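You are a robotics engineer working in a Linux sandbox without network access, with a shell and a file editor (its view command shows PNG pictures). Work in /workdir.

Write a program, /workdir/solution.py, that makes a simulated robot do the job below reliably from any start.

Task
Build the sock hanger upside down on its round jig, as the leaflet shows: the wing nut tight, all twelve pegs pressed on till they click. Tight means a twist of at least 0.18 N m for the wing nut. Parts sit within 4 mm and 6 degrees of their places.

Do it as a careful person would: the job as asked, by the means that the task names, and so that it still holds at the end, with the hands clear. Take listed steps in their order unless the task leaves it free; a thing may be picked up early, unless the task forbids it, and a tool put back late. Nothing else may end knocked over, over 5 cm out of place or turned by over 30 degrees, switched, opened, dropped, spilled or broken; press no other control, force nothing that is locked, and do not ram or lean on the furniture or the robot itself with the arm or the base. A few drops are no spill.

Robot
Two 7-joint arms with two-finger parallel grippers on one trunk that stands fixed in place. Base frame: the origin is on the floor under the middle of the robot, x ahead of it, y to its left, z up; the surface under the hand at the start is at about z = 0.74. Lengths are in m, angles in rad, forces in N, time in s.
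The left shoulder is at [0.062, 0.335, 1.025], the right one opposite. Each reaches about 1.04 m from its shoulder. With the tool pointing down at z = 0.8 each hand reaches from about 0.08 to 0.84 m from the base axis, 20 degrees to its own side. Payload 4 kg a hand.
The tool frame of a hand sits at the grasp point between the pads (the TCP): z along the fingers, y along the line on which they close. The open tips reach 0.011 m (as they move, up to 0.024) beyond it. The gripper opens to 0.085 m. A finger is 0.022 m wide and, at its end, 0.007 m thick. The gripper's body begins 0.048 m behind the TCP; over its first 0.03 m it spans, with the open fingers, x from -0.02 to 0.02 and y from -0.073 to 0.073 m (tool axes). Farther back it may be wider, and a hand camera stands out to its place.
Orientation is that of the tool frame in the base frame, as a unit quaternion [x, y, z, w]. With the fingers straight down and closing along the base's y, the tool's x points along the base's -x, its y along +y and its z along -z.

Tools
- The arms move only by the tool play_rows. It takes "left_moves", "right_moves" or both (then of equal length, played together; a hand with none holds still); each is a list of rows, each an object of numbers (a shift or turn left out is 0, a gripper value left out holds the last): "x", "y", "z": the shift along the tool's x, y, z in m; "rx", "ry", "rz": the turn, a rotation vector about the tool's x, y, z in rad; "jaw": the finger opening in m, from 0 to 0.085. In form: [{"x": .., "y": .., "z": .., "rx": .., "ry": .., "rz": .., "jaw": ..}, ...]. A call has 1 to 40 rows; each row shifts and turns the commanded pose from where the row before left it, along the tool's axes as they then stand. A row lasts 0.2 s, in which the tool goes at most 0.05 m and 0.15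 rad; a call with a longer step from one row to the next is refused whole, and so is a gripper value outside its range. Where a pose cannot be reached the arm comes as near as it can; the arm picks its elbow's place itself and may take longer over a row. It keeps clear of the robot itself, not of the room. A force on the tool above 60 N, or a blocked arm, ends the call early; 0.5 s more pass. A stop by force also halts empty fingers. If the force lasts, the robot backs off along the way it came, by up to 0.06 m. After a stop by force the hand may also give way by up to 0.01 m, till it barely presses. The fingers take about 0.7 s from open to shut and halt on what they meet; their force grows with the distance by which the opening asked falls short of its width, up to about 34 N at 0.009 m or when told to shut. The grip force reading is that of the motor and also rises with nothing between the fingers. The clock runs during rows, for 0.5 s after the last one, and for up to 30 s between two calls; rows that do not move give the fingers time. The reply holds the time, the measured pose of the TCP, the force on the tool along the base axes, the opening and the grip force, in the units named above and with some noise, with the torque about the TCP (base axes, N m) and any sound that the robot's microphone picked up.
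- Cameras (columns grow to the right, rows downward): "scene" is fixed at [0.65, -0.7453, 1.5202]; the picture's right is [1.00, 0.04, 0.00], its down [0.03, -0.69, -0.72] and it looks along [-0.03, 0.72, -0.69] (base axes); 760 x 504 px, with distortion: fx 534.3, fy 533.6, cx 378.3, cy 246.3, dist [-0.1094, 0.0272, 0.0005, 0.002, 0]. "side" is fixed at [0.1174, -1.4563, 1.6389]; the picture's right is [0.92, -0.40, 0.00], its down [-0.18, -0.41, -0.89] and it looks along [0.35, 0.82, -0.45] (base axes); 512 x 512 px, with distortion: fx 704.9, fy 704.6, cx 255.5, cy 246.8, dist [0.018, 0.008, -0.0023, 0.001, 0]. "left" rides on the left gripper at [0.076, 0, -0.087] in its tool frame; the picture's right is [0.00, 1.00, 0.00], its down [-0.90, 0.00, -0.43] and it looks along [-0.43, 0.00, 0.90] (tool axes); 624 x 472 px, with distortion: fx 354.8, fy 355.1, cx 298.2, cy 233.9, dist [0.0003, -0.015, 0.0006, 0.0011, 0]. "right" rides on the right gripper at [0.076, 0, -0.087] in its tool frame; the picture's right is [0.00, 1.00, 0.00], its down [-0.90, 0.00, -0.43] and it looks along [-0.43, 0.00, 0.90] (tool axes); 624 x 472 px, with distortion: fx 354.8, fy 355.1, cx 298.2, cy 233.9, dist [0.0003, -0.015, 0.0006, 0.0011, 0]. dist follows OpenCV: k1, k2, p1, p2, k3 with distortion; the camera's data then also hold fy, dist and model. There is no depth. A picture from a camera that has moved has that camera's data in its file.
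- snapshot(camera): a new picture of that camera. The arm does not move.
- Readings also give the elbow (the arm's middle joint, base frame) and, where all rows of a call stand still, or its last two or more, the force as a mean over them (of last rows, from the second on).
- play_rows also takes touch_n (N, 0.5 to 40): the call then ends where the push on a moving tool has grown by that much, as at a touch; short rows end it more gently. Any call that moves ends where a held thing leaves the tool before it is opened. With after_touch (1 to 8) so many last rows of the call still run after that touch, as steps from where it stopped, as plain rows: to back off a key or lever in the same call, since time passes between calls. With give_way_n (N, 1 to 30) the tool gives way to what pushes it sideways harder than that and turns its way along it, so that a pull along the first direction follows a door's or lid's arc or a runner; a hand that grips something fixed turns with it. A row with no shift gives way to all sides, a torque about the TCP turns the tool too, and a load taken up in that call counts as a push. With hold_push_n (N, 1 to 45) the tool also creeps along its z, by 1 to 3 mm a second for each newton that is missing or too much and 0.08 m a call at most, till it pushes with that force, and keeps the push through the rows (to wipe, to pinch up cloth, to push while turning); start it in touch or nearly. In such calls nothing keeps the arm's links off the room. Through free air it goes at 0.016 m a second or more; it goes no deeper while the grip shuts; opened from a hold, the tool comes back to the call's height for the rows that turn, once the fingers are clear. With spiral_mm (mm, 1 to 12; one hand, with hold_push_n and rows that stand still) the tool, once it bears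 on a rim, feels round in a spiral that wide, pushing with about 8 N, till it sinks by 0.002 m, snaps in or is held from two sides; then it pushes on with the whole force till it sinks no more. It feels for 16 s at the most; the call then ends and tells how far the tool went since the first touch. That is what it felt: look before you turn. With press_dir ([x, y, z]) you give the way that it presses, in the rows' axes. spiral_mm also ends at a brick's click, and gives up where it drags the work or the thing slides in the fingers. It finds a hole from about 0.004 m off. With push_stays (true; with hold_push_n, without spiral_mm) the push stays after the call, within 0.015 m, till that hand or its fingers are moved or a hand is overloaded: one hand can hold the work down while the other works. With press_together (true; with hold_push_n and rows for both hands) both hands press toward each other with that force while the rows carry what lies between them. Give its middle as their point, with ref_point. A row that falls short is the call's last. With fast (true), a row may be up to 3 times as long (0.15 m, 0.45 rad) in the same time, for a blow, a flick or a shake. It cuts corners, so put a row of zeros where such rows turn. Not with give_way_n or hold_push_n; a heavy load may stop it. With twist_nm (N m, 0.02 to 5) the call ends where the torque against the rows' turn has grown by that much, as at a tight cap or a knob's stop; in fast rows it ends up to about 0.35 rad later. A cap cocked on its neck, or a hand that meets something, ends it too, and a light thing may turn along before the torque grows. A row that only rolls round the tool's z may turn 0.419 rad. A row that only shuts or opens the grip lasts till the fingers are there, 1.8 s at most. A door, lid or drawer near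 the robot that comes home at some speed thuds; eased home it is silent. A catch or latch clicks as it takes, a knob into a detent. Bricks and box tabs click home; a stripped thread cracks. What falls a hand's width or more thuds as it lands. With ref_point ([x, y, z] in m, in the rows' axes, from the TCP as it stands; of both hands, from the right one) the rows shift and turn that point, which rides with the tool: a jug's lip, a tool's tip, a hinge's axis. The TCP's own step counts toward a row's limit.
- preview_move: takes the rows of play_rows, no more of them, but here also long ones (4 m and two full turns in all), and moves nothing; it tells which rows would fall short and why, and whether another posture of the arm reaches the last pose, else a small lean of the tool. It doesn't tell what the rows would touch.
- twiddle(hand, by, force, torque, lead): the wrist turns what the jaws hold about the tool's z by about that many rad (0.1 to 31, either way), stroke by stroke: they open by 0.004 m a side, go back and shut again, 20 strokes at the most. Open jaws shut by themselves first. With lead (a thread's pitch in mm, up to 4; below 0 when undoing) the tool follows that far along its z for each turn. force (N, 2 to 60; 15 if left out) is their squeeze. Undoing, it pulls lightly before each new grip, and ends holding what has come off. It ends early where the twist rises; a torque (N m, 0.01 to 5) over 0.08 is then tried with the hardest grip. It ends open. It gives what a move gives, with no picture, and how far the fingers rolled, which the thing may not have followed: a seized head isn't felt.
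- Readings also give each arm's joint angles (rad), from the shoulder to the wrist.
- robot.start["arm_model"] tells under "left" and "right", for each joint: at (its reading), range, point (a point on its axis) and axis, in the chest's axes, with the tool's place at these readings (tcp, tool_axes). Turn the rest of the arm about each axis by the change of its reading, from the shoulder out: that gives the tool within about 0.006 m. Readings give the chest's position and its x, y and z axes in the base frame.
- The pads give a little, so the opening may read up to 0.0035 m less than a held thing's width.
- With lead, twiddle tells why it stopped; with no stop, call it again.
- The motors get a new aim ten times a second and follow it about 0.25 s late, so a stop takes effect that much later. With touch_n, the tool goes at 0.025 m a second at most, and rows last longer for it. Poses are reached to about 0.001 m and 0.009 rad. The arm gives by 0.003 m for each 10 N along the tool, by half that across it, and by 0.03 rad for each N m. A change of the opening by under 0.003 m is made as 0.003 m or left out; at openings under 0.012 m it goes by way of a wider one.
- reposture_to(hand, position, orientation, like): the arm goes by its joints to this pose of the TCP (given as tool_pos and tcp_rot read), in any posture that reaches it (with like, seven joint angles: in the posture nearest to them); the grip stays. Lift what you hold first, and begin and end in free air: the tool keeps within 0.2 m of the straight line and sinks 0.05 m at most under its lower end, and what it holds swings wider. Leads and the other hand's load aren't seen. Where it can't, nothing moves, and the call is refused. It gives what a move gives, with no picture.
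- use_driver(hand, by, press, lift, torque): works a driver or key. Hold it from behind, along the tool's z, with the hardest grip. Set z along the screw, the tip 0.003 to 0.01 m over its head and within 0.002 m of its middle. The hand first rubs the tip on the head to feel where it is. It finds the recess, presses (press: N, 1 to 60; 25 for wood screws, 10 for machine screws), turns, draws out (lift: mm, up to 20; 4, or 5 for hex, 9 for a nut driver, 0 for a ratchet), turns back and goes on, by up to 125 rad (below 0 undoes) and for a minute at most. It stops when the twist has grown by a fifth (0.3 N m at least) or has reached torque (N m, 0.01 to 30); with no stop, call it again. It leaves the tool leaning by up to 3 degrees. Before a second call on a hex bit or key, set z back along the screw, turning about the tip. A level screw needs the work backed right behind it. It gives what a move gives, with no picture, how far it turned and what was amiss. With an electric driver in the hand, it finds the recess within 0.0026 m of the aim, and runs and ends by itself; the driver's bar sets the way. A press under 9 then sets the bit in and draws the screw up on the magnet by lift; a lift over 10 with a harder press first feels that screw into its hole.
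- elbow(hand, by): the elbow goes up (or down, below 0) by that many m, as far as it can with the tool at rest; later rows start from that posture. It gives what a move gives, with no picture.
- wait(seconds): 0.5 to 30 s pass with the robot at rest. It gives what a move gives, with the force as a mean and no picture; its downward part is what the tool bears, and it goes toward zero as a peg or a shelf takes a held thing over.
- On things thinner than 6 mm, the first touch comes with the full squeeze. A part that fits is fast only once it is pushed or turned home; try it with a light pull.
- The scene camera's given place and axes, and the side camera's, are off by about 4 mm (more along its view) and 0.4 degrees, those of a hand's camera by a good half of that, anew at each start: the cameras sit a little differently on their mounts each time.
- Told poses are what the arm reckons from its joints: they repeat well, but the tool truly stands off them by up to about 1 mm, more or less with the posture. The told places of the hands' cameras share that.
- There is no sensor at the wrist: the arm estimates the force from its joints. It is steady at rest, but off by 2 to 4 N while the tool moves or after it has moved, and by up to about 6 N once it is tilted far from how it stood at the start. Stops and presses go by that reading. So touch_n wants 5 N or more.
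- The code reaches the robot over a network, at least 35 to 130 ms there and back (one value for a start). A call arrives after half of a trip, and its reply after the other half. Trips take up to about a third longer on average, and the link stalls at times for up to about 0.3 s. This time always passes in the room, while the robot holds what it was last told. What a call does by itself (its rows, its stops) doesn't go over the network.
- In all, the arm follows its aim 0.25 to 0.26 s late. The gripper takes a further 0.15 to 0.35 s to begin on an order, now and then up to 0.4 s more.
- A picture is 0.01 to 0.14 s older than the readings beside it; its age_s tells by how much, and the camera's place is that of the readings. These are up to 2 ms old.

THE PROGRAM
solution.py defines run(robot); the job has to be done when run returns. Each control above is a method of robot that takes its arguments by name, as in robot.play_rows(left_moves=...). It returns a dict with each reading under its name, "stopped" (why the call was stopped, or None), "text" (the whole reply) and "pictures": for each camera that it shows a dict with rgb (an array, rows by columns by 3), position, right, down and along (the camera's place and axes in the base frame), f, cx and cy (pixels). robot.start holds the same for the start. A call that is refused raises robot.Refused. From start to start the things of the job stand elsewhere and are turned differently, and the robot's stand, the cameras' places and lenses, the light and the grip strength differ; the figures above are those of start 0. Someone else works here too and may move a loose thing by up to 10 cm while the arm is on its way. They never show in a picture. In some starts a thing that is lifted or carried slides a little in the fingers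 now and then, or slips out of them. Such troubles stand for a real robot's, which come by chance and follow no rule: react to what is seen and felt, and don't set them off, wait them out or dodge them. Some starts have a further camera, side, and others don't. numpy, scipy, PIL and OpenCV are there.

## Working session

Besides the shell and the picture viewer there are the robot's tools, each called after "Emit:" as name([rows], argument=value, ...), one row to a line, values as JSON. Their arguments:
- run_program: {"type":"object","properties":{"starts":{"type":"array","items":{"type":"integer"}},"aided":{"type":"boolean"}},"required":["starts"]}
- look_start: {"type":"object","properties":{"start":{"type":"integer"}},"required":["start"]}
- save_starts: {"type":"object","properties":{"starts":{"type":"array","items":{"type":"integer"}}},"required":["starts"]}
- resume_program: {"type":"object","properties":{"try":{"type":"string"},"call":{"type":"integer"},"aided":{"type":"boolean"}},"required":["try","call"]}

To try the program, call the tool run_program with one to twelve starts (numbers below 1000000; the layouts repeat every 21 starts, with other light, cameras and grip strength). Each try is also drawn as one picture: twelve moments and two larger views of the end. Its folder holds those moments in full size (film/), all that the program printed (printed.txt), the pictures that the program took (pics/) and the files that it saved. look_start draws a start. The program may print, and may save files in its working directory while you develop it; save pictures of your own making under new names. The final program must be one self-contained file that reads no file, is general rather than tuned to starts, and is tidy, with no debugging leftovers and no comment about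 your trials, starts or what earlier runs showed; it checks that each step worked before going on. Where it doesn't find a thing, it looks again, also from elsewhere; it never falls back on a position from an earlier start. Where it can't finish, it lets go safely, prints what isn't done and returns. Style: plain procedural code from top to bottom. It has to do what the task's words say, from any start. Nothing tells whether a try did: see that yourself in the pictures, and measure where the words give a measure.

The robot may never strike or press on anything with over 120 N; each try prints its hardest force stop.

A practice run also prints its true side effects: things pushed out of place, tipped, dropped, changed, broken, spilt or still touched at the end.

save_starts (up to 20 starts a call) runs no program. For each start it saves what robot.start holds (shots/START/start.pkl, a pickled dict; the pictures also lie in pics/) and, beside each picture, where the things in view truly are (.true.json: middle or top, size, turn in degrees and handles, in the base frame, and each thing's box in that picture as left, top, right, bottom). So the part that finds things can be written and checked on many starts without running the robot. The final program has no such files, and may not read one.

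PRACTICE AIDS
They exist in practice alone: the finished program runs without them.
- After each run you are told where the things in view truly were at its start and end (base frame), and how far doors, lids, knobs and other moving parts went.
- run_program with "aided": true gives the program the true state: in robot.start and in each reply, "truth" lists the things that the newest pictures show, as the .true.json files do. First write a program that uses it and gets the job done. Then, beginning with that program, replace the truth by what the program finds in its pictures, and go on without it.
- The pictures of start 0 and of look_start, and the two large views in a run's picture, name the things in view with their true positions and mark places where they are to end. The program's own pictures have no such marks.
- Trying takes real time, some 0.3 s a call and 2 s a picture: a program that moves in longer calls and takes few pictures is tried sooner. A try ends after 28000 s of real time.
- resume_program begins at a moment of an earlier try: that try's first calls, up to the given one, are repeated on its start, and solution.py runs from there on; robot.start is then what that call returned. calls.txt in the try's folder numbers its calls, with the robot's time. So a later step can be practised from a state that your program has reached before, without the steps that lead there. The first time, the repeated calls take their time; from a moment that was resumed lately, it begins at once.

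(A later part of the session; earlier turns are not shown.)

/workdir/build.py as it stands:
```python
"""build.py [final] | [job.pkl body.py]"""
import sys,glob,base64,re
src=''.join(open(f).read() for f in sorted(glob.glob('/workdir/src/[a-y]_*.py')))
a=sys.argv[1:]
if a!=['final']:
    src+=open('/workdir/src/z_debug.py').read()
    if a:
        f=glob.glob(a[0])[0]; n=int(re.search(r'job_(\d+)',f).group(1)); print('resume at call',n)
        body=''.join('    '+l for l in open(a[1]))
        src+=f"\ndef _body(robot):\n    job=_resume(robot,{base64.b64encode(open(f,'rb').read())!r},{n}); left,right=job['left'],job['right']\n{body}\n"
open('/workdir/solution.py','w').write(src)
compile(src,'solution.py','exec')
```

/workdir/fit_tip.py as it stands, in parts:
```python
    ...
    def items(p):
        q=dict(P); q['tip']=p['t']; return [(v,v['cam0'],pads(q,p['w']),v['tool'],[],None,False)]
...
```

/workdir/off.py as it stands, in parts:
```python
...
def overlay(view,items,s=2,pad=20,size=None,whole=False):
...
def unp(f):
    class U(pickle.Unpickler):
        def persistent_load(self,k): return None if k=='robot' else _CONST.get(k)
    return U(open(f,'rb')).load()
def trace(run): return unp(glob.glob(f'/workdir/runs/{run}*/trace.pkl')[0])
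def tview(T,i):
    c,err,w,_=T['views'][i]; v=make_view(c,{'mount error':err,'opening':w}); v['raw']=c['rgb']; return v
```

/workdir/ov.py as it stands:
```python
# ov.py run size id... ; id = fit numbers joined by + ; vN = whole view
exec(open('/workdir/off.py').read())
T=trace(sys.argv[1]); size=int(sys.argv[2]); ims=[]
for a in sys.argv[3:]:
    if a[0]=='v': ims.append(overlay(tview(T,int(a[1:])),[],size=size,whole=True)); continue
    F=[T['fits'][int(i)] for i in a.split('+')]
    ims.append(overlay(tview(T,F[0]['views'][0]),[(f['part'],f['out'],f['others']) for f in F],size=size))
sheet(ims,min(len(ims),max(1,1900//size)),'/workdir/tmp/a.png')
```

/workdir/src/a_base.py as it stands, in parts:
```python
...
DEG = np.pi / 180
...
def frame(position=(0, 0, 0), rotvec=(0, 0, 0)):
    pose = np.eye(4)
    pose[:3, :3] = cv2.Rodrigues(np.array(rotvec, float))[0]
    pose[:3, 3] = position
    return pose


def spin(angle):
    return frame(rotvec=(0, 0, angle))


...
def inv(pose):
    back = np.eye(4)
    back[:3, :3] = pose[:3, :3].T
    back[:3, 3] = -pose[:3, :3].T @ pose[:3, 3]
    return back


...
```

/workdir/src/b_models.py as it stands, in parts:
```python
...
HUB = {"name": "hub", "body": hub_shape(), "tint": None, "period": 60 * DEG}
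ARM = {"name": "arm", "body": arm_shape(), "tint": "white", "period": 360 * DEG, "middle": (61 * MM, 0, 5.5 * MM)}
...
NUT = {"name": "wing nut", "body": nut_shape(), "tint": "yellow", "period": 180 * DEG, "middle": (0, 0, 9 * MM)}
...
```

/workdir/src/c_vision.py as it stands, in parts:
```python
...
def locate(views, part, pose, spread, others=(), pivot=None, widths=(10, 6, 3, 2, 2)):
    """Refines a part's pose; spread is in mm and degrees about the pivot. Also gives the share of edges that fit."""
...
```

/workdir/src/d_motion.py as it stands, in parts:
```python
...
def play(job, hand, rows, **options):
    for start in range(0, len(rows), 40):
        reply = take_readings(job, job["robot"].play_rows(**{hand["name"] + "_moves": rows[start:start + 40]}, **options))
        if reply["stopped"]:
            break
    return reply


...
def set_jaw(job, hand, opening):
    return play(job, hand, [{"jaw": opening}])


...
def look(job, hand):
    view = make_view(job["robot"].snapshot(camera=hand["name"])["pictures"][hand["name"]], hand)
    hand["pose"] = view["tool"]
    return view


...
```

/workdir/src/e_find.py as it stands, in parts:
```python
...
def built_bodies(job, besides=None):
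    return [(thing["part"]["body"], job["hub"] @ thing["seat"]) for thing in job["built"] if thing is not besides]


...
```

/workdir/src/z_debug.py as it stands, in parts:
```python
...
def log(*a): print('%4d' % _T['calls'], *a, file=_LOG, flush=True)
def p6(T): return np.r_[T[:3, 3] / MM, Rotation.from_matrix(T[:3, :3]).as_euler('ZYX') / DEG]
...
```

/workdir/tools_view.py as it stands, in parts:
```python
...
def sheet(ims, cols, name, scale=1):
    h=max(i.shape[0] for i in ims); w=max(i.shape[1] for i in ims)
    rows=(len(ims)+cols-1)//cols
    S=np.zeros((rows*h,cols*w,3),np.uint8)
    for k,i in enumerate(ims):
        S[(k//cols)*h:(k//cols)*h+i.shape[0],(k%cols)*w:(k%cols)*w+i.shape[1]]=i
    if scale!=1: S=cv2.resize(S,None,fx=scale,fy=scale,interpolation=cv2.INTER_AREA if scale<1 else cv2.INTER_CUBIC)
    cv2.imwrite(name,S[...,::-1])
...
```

```bash
cd /workdir && cut -c1-200 runs/012_start0/log.txt | grep -v '^left_\|^right_\|^chest\|^time' | sed -n '/nut at/,$p' | grep -v 'play r [139] '
```

```text
 183 nut at [ -0.1   0.4  27.8 -90.1   0.1  -0. ]
 184   fit#8 v4 wing nut held [686.5   1.4 849.8 -59.9   0.1   0.7] d [-0.3  0.1  0.6 -0.8  0.3 -0.7] share 0.50
 184   fit#9 v4 wing nut held [686.3   1.6 850.3 -60.2  -0.1   0.1] d [-0.   0.1  0.1 -0.5  0.1 -0.1] share 0.46
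 184   fit#10 v4 hub  [686.1   1.1 822.2  29.6   0.1  -0.2] d [-0.1  0.1 -0.1  0.2 -0.   0. ] share 0.62
 185     play r 10 [686.    0.8 875.7 118.7  -0.3   0.1] F [-1.3, -1.4, 4.5] Mz 0.14 w 18.0 j7 -1.578 t 319.3 {'twist_nm': 0.28, 'hold_push_n': 5}  
 185 stroke 0 nutz 27.21
 190     play r 10 [685.5   2.4 875.6 118.7  -0.2   0.4] F [-1.9, -0.7, 0.9] Mz 0.17 w 18.0 j7 -1.491 t 331.8 {'twist_nm': 0.28}  
 190 stroke 1 nutz 27.11
 192   fit#11 v5 wing nut  [685.8   1.7 849.3 -60.4  -0.2  -0. ] d [-0.5  0.1 -0.  -0.2  0.1 -0.1] share 0.72
 196     play r 10 [685.2   1.7 875.  118.6  -0.4   0.3] F [-1.9, -1.7, 0.4] Mz 0.02 w 18.0 j7 -1.478 t 344.3 {'twist_nm': 0.28}  
 196 stroke 2 nutz 26.51
 201     play r 10 [685.5   1.5 874.4 118.7  -0.3   0.3] F [-0.8, -0.7, 0.0] Mz 0.03 w 18.0 j7 -1.478 t 356.6 {'twist_nm': 0.28}  
 201 stroke 3 nutz 25.91
 203   fit#12 v6 wing nut  [685.7   1.8 848.  -59.7  -0.2  -0.1] d [-0.5  0.2 -0.2  0.5  0.1 -0.2] share 0.80
 207     play r 10 [685.6   2.  873.2 118.5  -0.3   0.1] F [-2.0, 0.0, 0.6] Mz -0.06 w 18.0 j7 -1.475 t 369.1 {'twist_nm': 0.28}  
 207 stroke 4 nutz 24.71
 212     play r 10 [685.3   2.  873.6 118.6  -0.2   0.3] F [-1.2, -1.0, -0.2] Mz 0.07 w 18.0 j7 -1.48 t 382.2 {'twist_nm': 0.28}  
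 212 stroke 5 nutz 25.11
 214   fit#13 v7 wing nut  [685.7   1.5 847.2 -59.   -0.2   0. ] d [-0.5 -0.  -0.1  1.2  0.  -0.1] share 0.71
 218     play r 10 [686.    1.9 872.4 118.2  -0.2   0.3] F [-1.1, -1.0, 0.5] Mz 0.15 w 18.0 j7 -1.48 t 394.9 {'twist_nm': 0.28}  
 218 stroke 6 nutz 23.91
 223     play r 10 [685.8   2.2 872.1 118.5  -0.1   0.2] F [-3.0, -1.0, 0.1] Mz 0.07 w 18.0 j7 -1.487 t 407.6 {'twist_nm': 0.28}  
 223 stroke 7 nutz 23.61
 225   fit#14 v8 wing nut  [686.3   1.4 844.7 -58.3  -0.2   0. ] d [-0.  -0.1 -1.1  1.9  0.  -0.1] share 0.69
 229     play r 10 [685.8   1.8 871.3 118.7  -0.2   0.4] F [-1.8, 0.0, 1.2] Mz 0.09 w 18.0 j7 -1.477 t 420.0 {'twist_nm': 0.28}  
 229 stroke 8 nutz 22.81
 234     play r 26 [685.3   2.2 870.1 118.3  -0.1   0.2] F [-0.6, -0.1, 0.8] Mz -0.04 w 18.0 j7 -1.573 t 434.3 {'twist_nm': 0.28}  
 234 stroke 9 nutz 21.61
 236   fit#15 v9 wing nut  [685.9   1.8 844.  -57.3  -0.2   0. ] d [-0.4  0.2  0.2  2.9  0.  -0.1] share 0.68
 240     play r 10 [685.6   2.5 871.3 118.2  -0.1   0.4] F [-3.1, -0.4, 1.0] Mz 0.06 w 18.0 j7 -1.485 t 448.4 {'twist_nm': 0.28}  
 240 stroke 10 nutz 22.81
 245     play r 26 [685.7   1.7 869.3 118.2  -0.4   0.4] F [-3.6, -2.2, 0.9] Mz 0.08 w 18.0 j7 -1.58 t 464.4 {'twist_nm': 0.28}  
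 245 stroke 11 nutz 20.81
 247   fit#16 v10 wing nut  [686.3   1.7 842.4 -56.1  -0.2   0. ] d [ 0.   0.1 -0.6  4.1  0.  -0.1] share 0.68
 251     play r 26 [ 685.     1.3  868.9 -113.4    0.6    0.1] F [-0.2, -0.6, 0.2] Mz 0.05 w 16.7 j7 0.627 t 476.0 {'twist_nm': 0.28} stopped in row 8 (right hand): the torque grew by the amount asked
 251 stroke 12 nutz 20.41
 251 time: 476.0
right joints allow a turn about the tool's z of: [3.665, -2.443]
stopped in row 8 (right hand): the torque grew by the amount asked; the commanded pose is now the measured one
 252     play r 4 [ 684.5    1.7  868.9 -115.7    0.6    0.1] F [-0.7, -0.6, 0.5] Mz 0.14 w 16.7 j7 0.585 t 477.4   
 253     play r 4 [ 684.5    1.7  868.9 -118.7    0.6    0.1] F [0.4, -0.2, -0.1] Mz 0.22 w 16.7 j7 0.536 t 478.8   
 254     play r 4 [ 684.4    1.7  869.1 -121.3    0.6    0.1] F [-1.0, 0.0, 0.1] Mz 0.26 w 16.7 j7 0.489 t 480.2   
 255     play r 4 [ 684.4    1.8  869.1 -124.1    0.6    0.1] F [-0.6, -0.9, -0.6] Mz 0.18 w 16.7 j7 0.442 t 481.6   
 256     play r 4 [ 684.4    1.8  869.1 -127.1    0.6    0.1] F [0.6, -0.7, 0.2] Mz 0.28 w 16.7 j7 0.391 t 483.1   
 257     play r 4 [ 684.4    1.8  869.1 -129.7    0.6    0.1] F [1.7, -0.4, 0.1] Mz 0.25 w 16.7 j7 0.347 t 484.5   
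```

```bash
cd /workdir && cat > tmp/b4.py <<'E'
hand=right
def see():
    v=look(job,hand)
    locate([v],NUT,hand['pose']@inv(hand['load']['grasp']),(1,1,1,0.3,0.3,12),pivot=hand['pose'])
    locate([v],ARM,job['hub']@job['built'][0]['seat'],(1,1,1,0.3,0.3,3))
see()
for k in range(18):
    play(job,hand,[{'rz':0.07}]+[{'x':0.0}]*12)
    if k%3==2: see()
E
python build.py 'runs/012*/job_0251_snug.pkl' tmp/b4.py
```

```text
resume at call 251
```

Emit:
resume_program(try="012_start0", call=251)

```text
start 0: the program ran to its end; ended at 533 s after 25 calls; force stops 0; side effects: sd nut is still touched; picture: runs/013_start0/film.png
truly, at the start (base frame, m): hanger arm middle [0.512, 0.276, 0.75], turned 88.0 degrees; hanger arm middle [0.567, 0.162, 0.75], turned 110.0 degrees; hanger arm middle [0.628, 0.293, 0.75], turned 83.0 degrees; hanger arm middle [0.686, 0.256, 0.75], turned 86.0 degrees; hanger arm middle [0.845, 0.206, 0.75], turned 98.0 degrees; hanger arm middle [0.788, 0.226, 0.75], turned 87.0 degrees; hub cover middle [0.765, -0.194, 0.744], turned -100.0 degrees; hanger peg middle [0.555, -0.218, 0.784], turned -90.0 degrees; hanger peg middle [0.555, -0.266, 0.784], turned -90.0 degrees; hanger peg middle [0.555, -0.314, 0.784], turned -90.0 degrees; hanger peg middle [0.555, -0.362, 0.784], turned -90.0 degrees; hanger peg middle [0.61, -0.218, 0.784], turned -90.0 degrees; hanger peg middle [0.61, -0.266, 0.784], turned -90.0 degrees; hanger peg middle [0.61, -0.314, 0.784], turned -90.0 degrees; hanger peg middle [0.61, -0.362, 0.784], turned -90.0 degrees; hanger peg middle [0.665, -0.218, 0.784], turned -90.0 degrees
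truly, at the end (base frame, m): hanger arm middle [0.753, -0.043, 0.833], turned -33.0 degrees; hanger arm middle [0.688, 0.083, 0.833], turned 88.0 degrees; hanger arm middle [0.758, 0.038, 0.833], turned 27.0 degrees; hanger arm middle [0.614, -0.039, 0.833], turned -149.0 degrees; hanger arm middle [0.615, 0.044, 0.833], turned 149.0 degrees; hanger arm middle [0.682, -0.08, 0.833], turned -92.0 degrees; hub cover middle [0.685, 0.0, 0.838], turned -16.0 degrees; hanger peg middle [0.555, -0.218, 0.784], turned -90.0 degrees; hanger peg middle [0.555, -0.266, 0.784], turned -90.0 degrees; hanger peg middle [0.555, -0.314, 0.784], turned -90.0 degrees; hanger peg middle [0.555, -0.362, 0.784], turned -90.0 degrees; hanger peg middle [0.61, -0.218, 0.784], turned -90.0 degrees; hanger peg middle [0.61, -0.266, 0.784], turned -90.0 degrees; hanger peg middle [0.61, -0.314, 0.784], turned -90.0 degrees; hanger peg middle [0.61, -0.362, 0.784], turned -90.0 degrees; hanger peg middle [0.665, -0.218, 0.784], turned -90.0 degrees
```

```bash
cd /workdir && cut -c1-200 runs/013_start0/log.txt
```

```text
 252   fit#0 v0 wing nut held [685.2   1.9 842.  -90.6  -0.2   0.2] d [ 1.1 -0.4  0.6 11.5  0.1  0. ] share 0.16
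 252   fit#1 v0 arm  [704.2  -9.6 822.2 -30.1  -0.1  -0.2] d [-0.1 -0.1 -0.1  0.2  0.   0. ] share 0.09
 253     play r 13 [685.2   1.1 869.1 -84.2   0.4  -0.3] F [0.0, -0.7, -1.0] Mz 0.19 w 16.7 j7 1.115 t 477.3   
 254     play r 13 [685.1   1.1 869.1 -88.1   0.4  -0.2] F [0.0, -0.8, 0.1] Mz 0.2 w 16.7 j7 1.049 t 480.6   
 255     play r 13 [685.    1.1 869.  -91.9   0.4  -0.2] F [0.4, 0.4, -0.2] Mz 0.17 w 16.7 j7 0.984 t 483.7   
 256   fit#2 v1 wing nut held [685.4   1.6 842.  -87.2  -0.1   0.1] d [ 0.8 -0.   0.8 -3.4  0.   0. ] share 0.15
 256   fit#3 v1 arm  [703.1  -9.9 822.4 -31.9  -0.   -0.2] d [-1.2 -0.4  0.1 -1.5  0.1  0. ] share 0.37
 257     play r 13 [684.9   1.1 869.  -95.8   0.4  -0.2] F [-0.4, -0.4, 1.2] Mz 0.13 w 16.7 j7 0.916 t 487.1   
 258     play r 13 [684.9   1.2 869.  -99.8   0.4  -0.2] F [-0.4, -0.4, 0.5] Mz 0.16 w 16.7 j7 0.848 t 490.3   
 259     play r 13 [ 684.8    1.2  869.  -103.7    0.4   -0.2] F [-0.3, -0.5, 0.0] Mz 0.26 w 16.7 j7 0.782 t 493.5   
 260   fit#4 v2 wing nut held [ 685.2    1.8  841.5 -123.3   -0.     0.2] d [ 1.   0.1  1.2 20.9  0.1  0.1] share 0.58
 260   fit#5 v2 arm  [702.2  -9.7 822.4 -32.2  -0.1  -0.2] d [-2.1 -0.2  0.1 -1.9  0.   0. ] share 0.53
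 261     play r 13 [ 684.8    1.4  869.  -107.8    0.5   -0.1] F [-1.2, -2.4, 0.3] Mz 0.26 w 17.3 j7 0.709 t 496.9   
 262     play r 13 [ 684.7    1.4  869.  -111.9    0.6   -0.1] F [-0.9, -1.0, 0.5] Mz 0.2 w 17.3 j7 0.641 t 500.1   
 263     play r 13 [ 684.7    1.7  869.  -115.8    0.4    0.2] F [-1.9, 2.2, -0.1] Mz 0.2 w 17.3 j7 0.569 t 503.3   
 264   fit#6 v3 wing nut held [ 683.4    0.9  843.5 -125.    -0.1    0.5] d [-1.1 -1.3 -0.8 10.4 -0.  -0. ] share 0.12
 264   fit#7 v3 arm  [706.8 -11.3 824.6 -32.7  -0.1  -0.2] d [ 2.5 -1.8  2.3 -2.3  0.1  0. ] share 0.37
 265     play r 13 [ 684.6    1.2  869.  -119.9    0.5   -0.1] F [-3.0, -0.7, 0.8] Mz 0.19 w 17.6 j7 0.504 t 506.6   
 266     play r 13 [ 684.6    1.4  868.9 -124.2    0.4    0. ] F [-2.2, -0.4, 0.7] Mz 0.2 w 17.6 j7 0.428 t 509.9   
 267     play r 13 [ 684.8    1.8  868.7 -128.     0.5   -0.3] F [-3.3, -0.9, 0.2] Mz 0.13 w 18.0 j7 0.367 t 513.1   
 268   fit#8 v4 wing nut held [ 685.5    1.9  842.6 -131.4   -0.2    0.2] d [ 0.5 -0.1  0.1  4.7  0.  -0. ] share 0.42
 268   fit#9 v4 arm  [703.6  -9.6 823.8 -32.8  -0.2  -0.2] d [-0.6 -0.2  1.5 -2.5 -0.  -0. ] share 0.18
 269     play r 13 [ 684.4    1.4  868.7 -132.1    0.6    0.1] F [-3.1, -0.1, 1.7] Mz 0.06 w 18.0 j7 0.293 t 516.4   
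 270     play r 13 [ 684.6    1.6  868.7 -136.     0.7    0.1] F [-3.7, 0.9, 1.3] Mz 0.1 w 18.0 j7 0.229 t 519.6   
 271     play r 13 [ 684.8    1.2  868.6 -140.3    0.2    0.3] F [-0.4, 2.2, 1.1] Mz 0.06 w 17.6 j7 0.148 t 522.8   
 272   fit#10 v5 wing nut held [ 685.4    1.1  842.7 -131.7    0.1    0.6] d [ 0.5 -0.3 -0.3 -7.3 -0.   0. ] share 0.48
 272   fit#11 v5 arm  [703.3 -10.5 824.  -32.8  -0.2  -0.2] d [-1.  -1.   1.7 -2.5  0.  -0. ] share 0.16
 273     play r 13 [ 684.6    1.   868.6 -144.1    0.2    0.2] F [-1.4, -0.8, 0.1] Mz 0.11 w 17.6 j7 0.084 t 526.2   
 274     play r 13 [ 685.     1.3  868.6 -148.1    0.3    0.2] F [0.2, -1.0, 1.0] Mz 0.02 w 17.3 j7 0.019 t 529.4   
 275     play r 13 [ 684.9    1.3  868.6 -152.1    0.6    0.4] F [-1.5, -0.7, 0.9] Mz -0.02 w 16.7 j7 -0.049 t 532.6   
 276   fit#12 v6 wing nut held [ 685.2    0.9  842.5 -131.2   -0.3    0.6] d [  0.1  -0.1   0.2 -19.6   0.1  -0. ] share 0.52
 276   fit#13 v6 arm  [703.5 -10.4 824.4 -32.9  -0.1  -0.2] d [-0.8 -0.9  2.1 -2.5  0.  -0. ] share 0.18
```

```bash
cd /workdir && cat > tmp/b4.py <<'E'
hand=right
nut=frame((0.6852,0.0012,0.8425),(0,0,-110*DEG))
def see():
    global _nut
    v=look(job,hand)
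    _T['depth']+=1
    p,s=max((locate([v],NUT,nut@spin(a*DEG),(1,1,0.5,0.3,0.3,6)) for a in range(-90,90,15)),key=lambda r:r[1])
    _T['depth']-=1
    log('nut',p6(p),s)
set_jaw(job,hand,0.022)
see()
for k in range(30):
    r=play(job,hand,[{'rz':0.07}]+[{'x':0.0}]*8)
    if k%3==2: see()
    if r['right_moment'][2]>0.9: break
see()
E
python build.py 'runs/012*/job_0251_snug.pkl' tmp/b4.py
```

```text
resume at call 251
```

Emit:
resume_program(try="012_start0", call=251)

```text
start 0: the program ran to its end; ended at 551 s after 43 calls; force stops 0; side effects: sd nut is still touched; picture: runs/014_start0/film.png
truly, at the start (base frame, m): hanger arm middle [0.512, 0.276, 0.75], turned 88.0 degrees; hanger arm middle [0.567, 0.162, 0.75], turned 110.0 degrees; hanger arm middle [0.628, 0.293, 0.75], turned 83.0 degrees; hanger arm middle [0.686, 0.256, 0.75], turned 86.0 degrees; hanger arm middle [0.845, 0.206, 0.75], turned 98.0 degrees; hanger arm middle [0.788, 0.226, 0.75], turned 87.0 degrees; hub cover middle [0.765, -0.194, 0.744], turned -100.0 degrees; hanger peg middle [0.555, -0.218, 0.784], turned -90.0 degrees; hanger peg middle [0.555, -0.266, 0.784], turned -90.0 degrees; hanger peg middle [0.555, -0.314, 0.784], turned -90.0 degrees; hanger peg middle [0.555, -0.362, 0.784], turned -90.0 degrees; hanger peg middle [0.61, -0.218, 0.784], turned -90.0 degrees; hanger peg middle [0.61, -0.266, 0.784], turned -90.0 degrees; hanger peg middle [0.61, -0.314, 0.784], turned -90.0 degrees; hanger peg middle [0.61, -0.362, 0.784], turned -90.0 degrees; hanger peg middle [0.665, -0.218, 0.784], turned -90.0 degrees
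truly, at the end (base frame, m): hanger arm middle [0.753, -0.043, 0.833], turned -33.0 degrees; hanger arm middle [0.688, 0.083, 0.833], turned 88.0 degrees; hanger arm middle [0.758, 0.038, 0.833], turned 27.0 degrees; hanger arm middle [0.613, -0.039, 0.833], turned -149.0 degrees; hanger arm middle [0.615, 0.045, 0.833], turned 149.0 degrees; hanger arm middle [0.682, -0.08, 0.833], turned -92.0 degrees; hub cover middle [0.685, 0.001, 0.838], turned -16.0 degrees; hanger peg middle [0.555, -0.218, 0.784], turned -90.0 degrees; hanger peg middle [0.555, -0.266, 0.784], turned -90.0 degrees; hanger peg middle [0.555, -0.314, 0.784], turned -90.0 degrees; hanger peg middle [0.555, -0.362, 0.784], turned -90.0 degrees; hanger peg middle [0.61, -0.218, 0.784], turned -90.0 degrees; hanger peg middle [0.61, -0.266, 0.784], turned -90.0 degrees; hanger peg middle [0.61, -0.314, 0.784], turned -90.0 degrees; hanger peg middle [0.61, -0.362, 0.784], turned -90.0 degrees; hanger peg middle [0.665, -0.218, 0.784], turned -90.0 degrees
```

```bash
cd /workdir && cut -c1-200 runs/014_start0/log.txt
```

```text
 252     play r 1 [685.4   1.1 869.1 -80.3   0.5  -0.2] F [-0.9, -0.6, 0.6] Mz 0.07 w 22.0 j7 1.182 t 475.2   
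 253 nut [ 685.3    2.3  842.4 -101.     0.1   -0.1] 0.5894996510634345
 254     play r 9 [685.5   1.1 869.4 -84.3   0.4  -0.3] F [-0.6, -0.7, 1.1] Mz 0.06 w 22.0 j7 1.115 t 477.9   
 255     play r 9 [685.4   1.1 869.4 -88.2   0.4  -0.2] F [0.4, 1.0, 0.1] Mz 0.07 w 22.0 j7 1.049 t 480.3   
 256     play r 9 [685.3   1.2 869.4 -91.9   0.4  -0.2] F [-0.6, -0.2, -0.4] Mz -0.05 w 22.0 j7 0.983 t 482.6   
 257 nut [ 685.8    2.1  842.4 -101.1    0.     0. ] 0.6488793089393323
 258     play r 9 [685.4   1.1 869.4 -96.1   0.4  -0.2] F [0.2, -0.4, -0.1] Mz -0.05 w 22.0 j7 0.913 t 485.3   
 259     play r 9 [ 685.4    1.1  869.5 -100.     0.4   -0.2] F [-0.5, -0.9, 0.5] Mz 0.02 w 22.0 j7 0.848 t 487.7   
 260     play r 9 [ 685.3    1.2  869.5 -104.3    0.4   -0.2] F [0.6, -1.5, -0.1] Mz 0.02 w 22.0 j7 0.773 t 490.1   
 261 nut [ 685.3    2.4  842.2 -100.8    0.1    0. ] 0.4817635386823122
 262     play r 9 [ 685.3    1.2  869.5 -108.1    0.4   -0.2] F [0.3, -1.5, -0.2] Mz 0.05 w 22.0 j7 0.707 t 492.8   
 263     play r 9 [ 684.9    1.4  869.  -112.     0.3    0.1] F [-1.3, -0.7, 0.0] Mz 0.13 w 22.0 j7 0.635 t 495.2   
 264     play r 9 [ 684.9    1.3  869.  -116.2    0.3   -0. ] F [-0.8, 0.4, 0.8] Mz 0.07 w 22.0 j7 0.564 t 497.6   
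 265 nut [ 685.5    2.2  842.3 -100.8    0.1    0.1] 0.43609155781875164
 266     play r 9 [ 684.9    1.4  869.  -120.3    0.3   -0. ] F [-1.0, 1.1, -0.2] Mz 0.09 w 22.0 j7 0.494 t 500.3   
 267     play r 9 [ 685.8    1.6  869.1 -124.5    0.7    0.3] F [-0.2, 0.0, -0.1] Mz 0.06 w 22.0 j7 0.429 t 502.7   
 268     play r 9 [ 684.6    1.8  869.3 -128.3    0.7    0.3] F [0.7, -0.7, 0.0] Mz 0.13 w 22.0 j7 0.36 t 505.1   
 269 nut [ 685.7    2.1  842.2 -100.8    0.     0.1] 0.4749706482860423
 270     play r 9 [ 685.4    1.3  868.9 -132.4    0.8    0.3] F [-1.2, 0.2, -0.4] Mz 0.09 w 22.0 j7 0.293 t 507.8   
 271     play r 9 [ 685.1    1.3  869.  -136.4    0.7    0.3] F [-0.4, 0.2, 0.5] Mz 0.12 w 22.0 j7 0.223 t 510.2   
 272     play r 9 [ 684.8    1.3  868.9 -140.1    0.5    0.3] F [-0.3, -0.2, 0.0] Mz 0.11 w 22.9 j7 0.154 t 512.6   
 273 nut [ 685.4    2.   842.4 -102.6    0.     0.1] 0.5012844670766764
 274     play r 9 [ 684.8    1.2  868.8 -144.     0.6    0.3] F [-3.1, -0.5, 1.2] Mz 0.25 w 23.6 j7 0.091 t 515.3   
 275     play r 9 [ 685.2    1.   868.6 -148.2    0.3    0.4] F [-0.5, -0.1, 1.8] Mz -0.01 w 22.3 j7 0.016 t 517.7   
 276     play r 9 [ 685.2    1.   868.9 -152.2    0.4    0.4] F [-1.2, -0.5, 1.3] Mz 0.02 w 22.3 j7 -0.052 t 520.1   
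 277 nut [ 685.3    2.2  842.4 -118.4    0.1    0.1] 0.4325397528257775
 278     play r 9 [ 684.7    1.2  868.9 -156.1    0.5    0.4] F [-1.9, 0.0, 1.2] Mz 0.05 w 22.9 j7 -0.119 t 522.8   
 279     play r 9 [ 684.9    1.2  869.2 -160.3    0.2    0.3] F [-1.1, 0.4, 0.6] Mz 0.11 w 22.3 j7 -0.194 t 525.2   
 280     play r 9 [ 685.5    1.3  869.2 -164.6    0.3    0.2] F [-0.3, -0.6, 0.3] Mz 0.04 w 22.9 j7 -0.265 t 527.6   
 281 nut [ 685.8    1.4  842.4 -133.9    0.     0.1] 0.3866105139252136
 282     play r 9 [ 685.5    1.5  869.4 -168.4    0.3    0.7] F [-0.8, -1.5, 1.2] Mz 0.04 w 22.9 j7 -0.33 t 530.3   
 283     play r 9 [ 685.8    1.3  869.7 -172.3    0.3    0.6] F [0.6, 0.0, 1.1] Mz 0.03 w 22.9 j7 -0.394 t 533.2   
 284     play r 9 [ 685.6    1.4  868.8 -176.5    0.4    0.4] F [0.7, -1.4, 0.7] Mz 0.07 w 20.9 j7 -0.466 t 536.3   
 285 nut [ 685.5    0.1  842.4 -142.8    0.     0. ] 0.47408713092124344
 286     play r 9 [685.9   1.3 868.8 179.9   0.2   0.5] F [1.4, -0.4, 0.0] Mz 0.23 w 22.3 j7 -0.529 t 539.0   
 287     play r 9 [685.7   1.1 868.8 176.1   0.1   0.6] F [0.9, -1.0, 1.4] Mz 0.4 w 23.6 j7 -0.595 t 541.4   
 288     play r 9 [685.8   1.1 868.7 172.3   0.1   0.6] F [0.5, -0.3, 1.4] Mz 0.43 w 23.9 j7 -0.66 t 543.8   
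 289 nut [ 685.4    0.2  842.4 -148.2    0.     0. ] 0.5093467221733826
 290     play r 9 [685.6   0.9 868.8 168.3   0.1   0.6] F [1.8, 0.1, 0.8] Mz 0.57 w 23.6 j7 -0.731 t 546.5   
 291     play r 9 [685.7   1.1 868.8 164.2   0.    0.7] F [0.3, -2.0, 0.8] Mz 0.56 w 23.6 j7 -0.799 t 548.9   
 292     play r 9 [685.5   2.  869.  159.6   0.    0.6] F [0.2, 0.4, 0.4] Mz 0.0 w 25.6 j7 -0.878 t 550.4  stopped in row 6 (right hand): the held thing left the tool; the commanded pose is now the me
 293 nut [ 685.2    1.   842.3 -162.8    0.1    0.2] 0.6719491480830969
 294 nut [ 685.1    1.2  842.3 -163.1    0.1    0.2] 0.6496769018471205
```

```bash
cd /workdir && grep -h '^ 292' runs/014_start0/log.txt; python ov.py 014 470 v0 v6 v8 v9 v10 v11 v12 v13
```

```text
 292     play r 9 [685.5   2.  869.  159.6   0.    0.6] F [0.2, 0.4, 0.4] Mz 0.0 w 25.6 j7 -0.878 t 550.4  stopped in row 6 (right hand): the held thing left the tool; the commanded pose is now the measured one Traceback (most recent call last):
  File "/workdir/ov.py", line 5, in <module>
    if a[0]=='v': ims.append(overlay(tview(T,int(a[1:])),[],size=size,whole=True)); continue
                                     ~~~~~^^^^^^^^^^^^^^
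  File "<string>", line 27, in tview
IndexError: list index out of range
```

View /workdir/tmp/a.png

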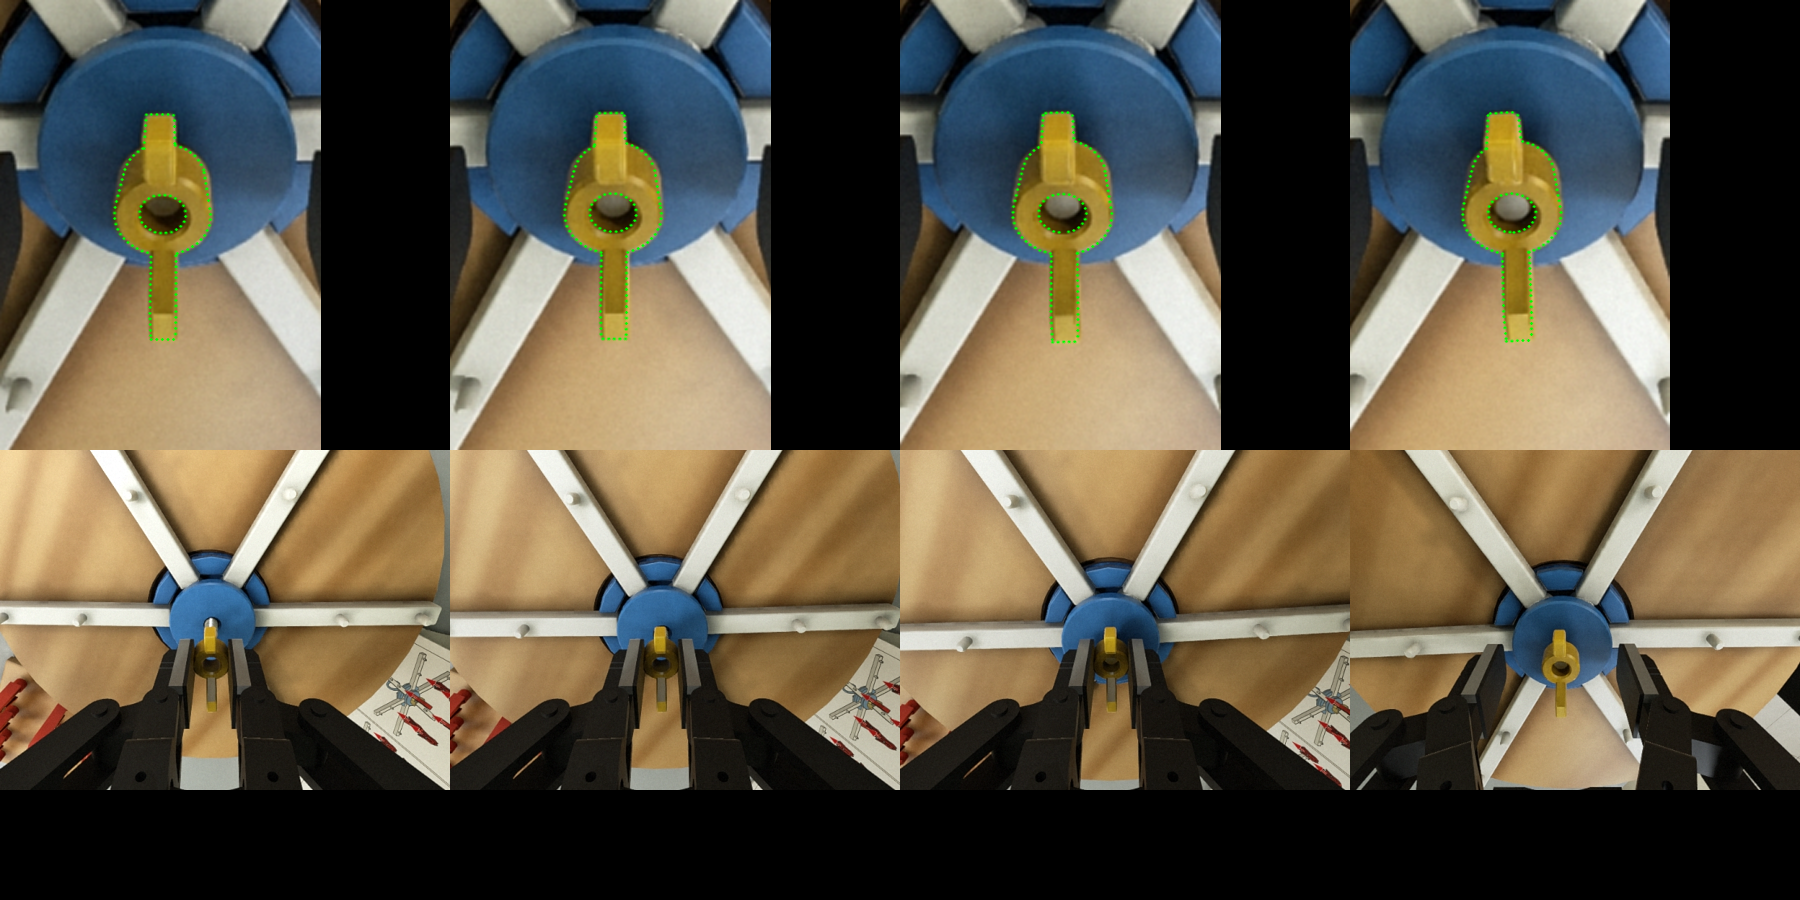

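```bash
cd /workdir && cat > tmp/t4.py <<'E'
exec(open('/workdir/off.py').read())
T=trace('014'); ims=[]
for i in (0,5,6,7,8,9,10,11):
    v=tview(T,i); ims.append(cv2.resize(v['raw'][190:390,200:400],None,fx=2,fy=2,interpolation=cv2.INTER_CUBIC))
sheet(ims,4,'/workdir/tmp/a.png')
E
python tmp/t4.py
```

```text
(no output)
```

View /workdir/tmp/a.png

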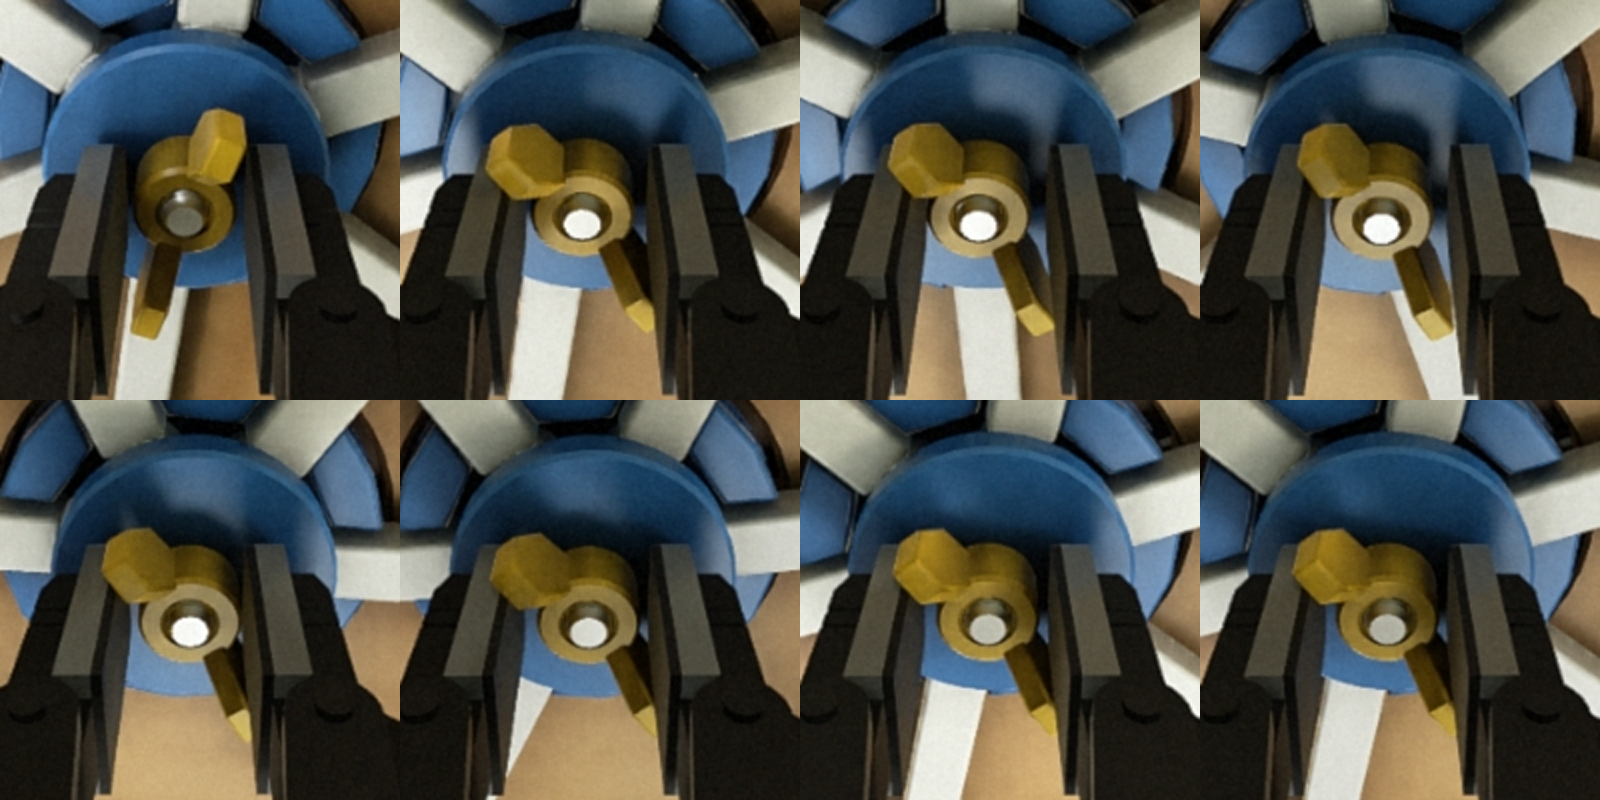

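```bash
cd /workdir && cat > tmp/t4.py <<'E'
exec(open('/workdir/off.py').read())
job=unp('runs/012_start0/job_0251_snug.pkl'); ims=[]
for run,idx in (('012',(5,7,9,10)),('014',(0,3,6,9,11))):
  T=trace(run)
  for i in idx:
    v=tview(T,i); oth=[(b,p,False) for b,p in built_bodies(job)]
    h,s=max((locate([v],HUB,job['hub']@spin(a*DEG),(1.5,1.5,.5,.1,.1,2),oth,widths=(6,3,2,2)) for a in (0,-2,-4)),key=lambda r:r[1])
    out=[]; items=[(HUB,h,oth)]
    for t in job['built'][:6]:
        o=[(b,p,True) for b,p in built_bodies(job,t)]
        p,ss=max((locate([v],ARM,h@t['seat']@spin(a*DEG),(.7,.7,.5,.1,.1,2),o,pivot=h@t['seat']) for a in (-3,0,3)),key=lambda r:r[1])
        out.append((round(p6(p)[3],1),round(ss,2))); items.append((ARM,p,o))
    print(run,i,p6(h),round(s,2),[(float(a),float(b)) for a,b in out])
    if (run,i) in (('012',10),('014',11)): ims.append(overlay(v,items,size=900,whole=True))
sheet(ims,2,'/workdir/tmp/a.png')
E
python tmp/t4.py
```

```text
012 5 [685.44   2.   822.33  27.7    0.06  -0.26] 0.6 [(-29.8, 0.63), (91.0, 0.02), (31.1, 0.61), (-149.5, 0.42), (-88.4, 0.43), (150.1, 0.28)]
012 7 [685.6   -0.07 823.48  29.88   0.08  -0.23] 0.5 [(-29.4, 0.7), (91.0, 0.02), (31.2, 0.61), (-149.1, 0.27), (-87.3, 0.13), (149.7, 0.26)]
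012 9 [685.65   1.97 822.39  28.33   0.05  -0.22] 0.56 [(-29.7, 0.73), (91.0, 0.02), (30.9, 0.63), (-148.7, 0.66), (-86.7, 0.36), (149.9, 0.35)]
012 10 [685.93   1.63 822.24  28.54   0.08  -0.23] 0.58 [(-29.6, 0.65), (91.5, 0.02), (30.9, 0.63), (-147.0, 0.53), (-86.6, 0.34), (151.0, 0.36)]
014 0 [685.14   1.97 822.16  28.87   0.07  -0.21] 0.65 [(-31.4, 0.08), (90.9, 0.61), (29.5, 0.66), (-150.0, 0.19), (-88.7, 0.37), (151.2, 0.77)]
014 3 [685.72   1.78 822.07  29.13   0.04  -0.22] 0.63 [(-29.9, 0.65), (91.0, 0.63), (29.5, 0.75), (-153.9, 0.0), (-89.1, 0.0), (151.2, 0.44)]
014 6 [684.78   1.85 821.4   27.63   0.04  -0.27] 0.67 [(-31.8, 0.54), (89.3, 0.79), (27.7, 0.08), (-148.6, 0.29), (-90.6, 0.58), (155.4, 0.02)]
014 9 [685.2   -0.01 822.2   27.55   0.05  -0.28] 0.72 [(-32.6, 0.5), (88.7, 0.73), (27.0, 0.67), (-155.5, 0.0), (-91.4, 0.71), (148.8, 0.02)]
014 11 [685.01   0.14 822.51  29.21   0.06  -0.24] 0.53 [(-32.9, 0.26), (88.4, 0.32), (26.8, 0.71), (-151.6, 0.03), (-91.6, 0.39), (148.5, 0.13)]
```

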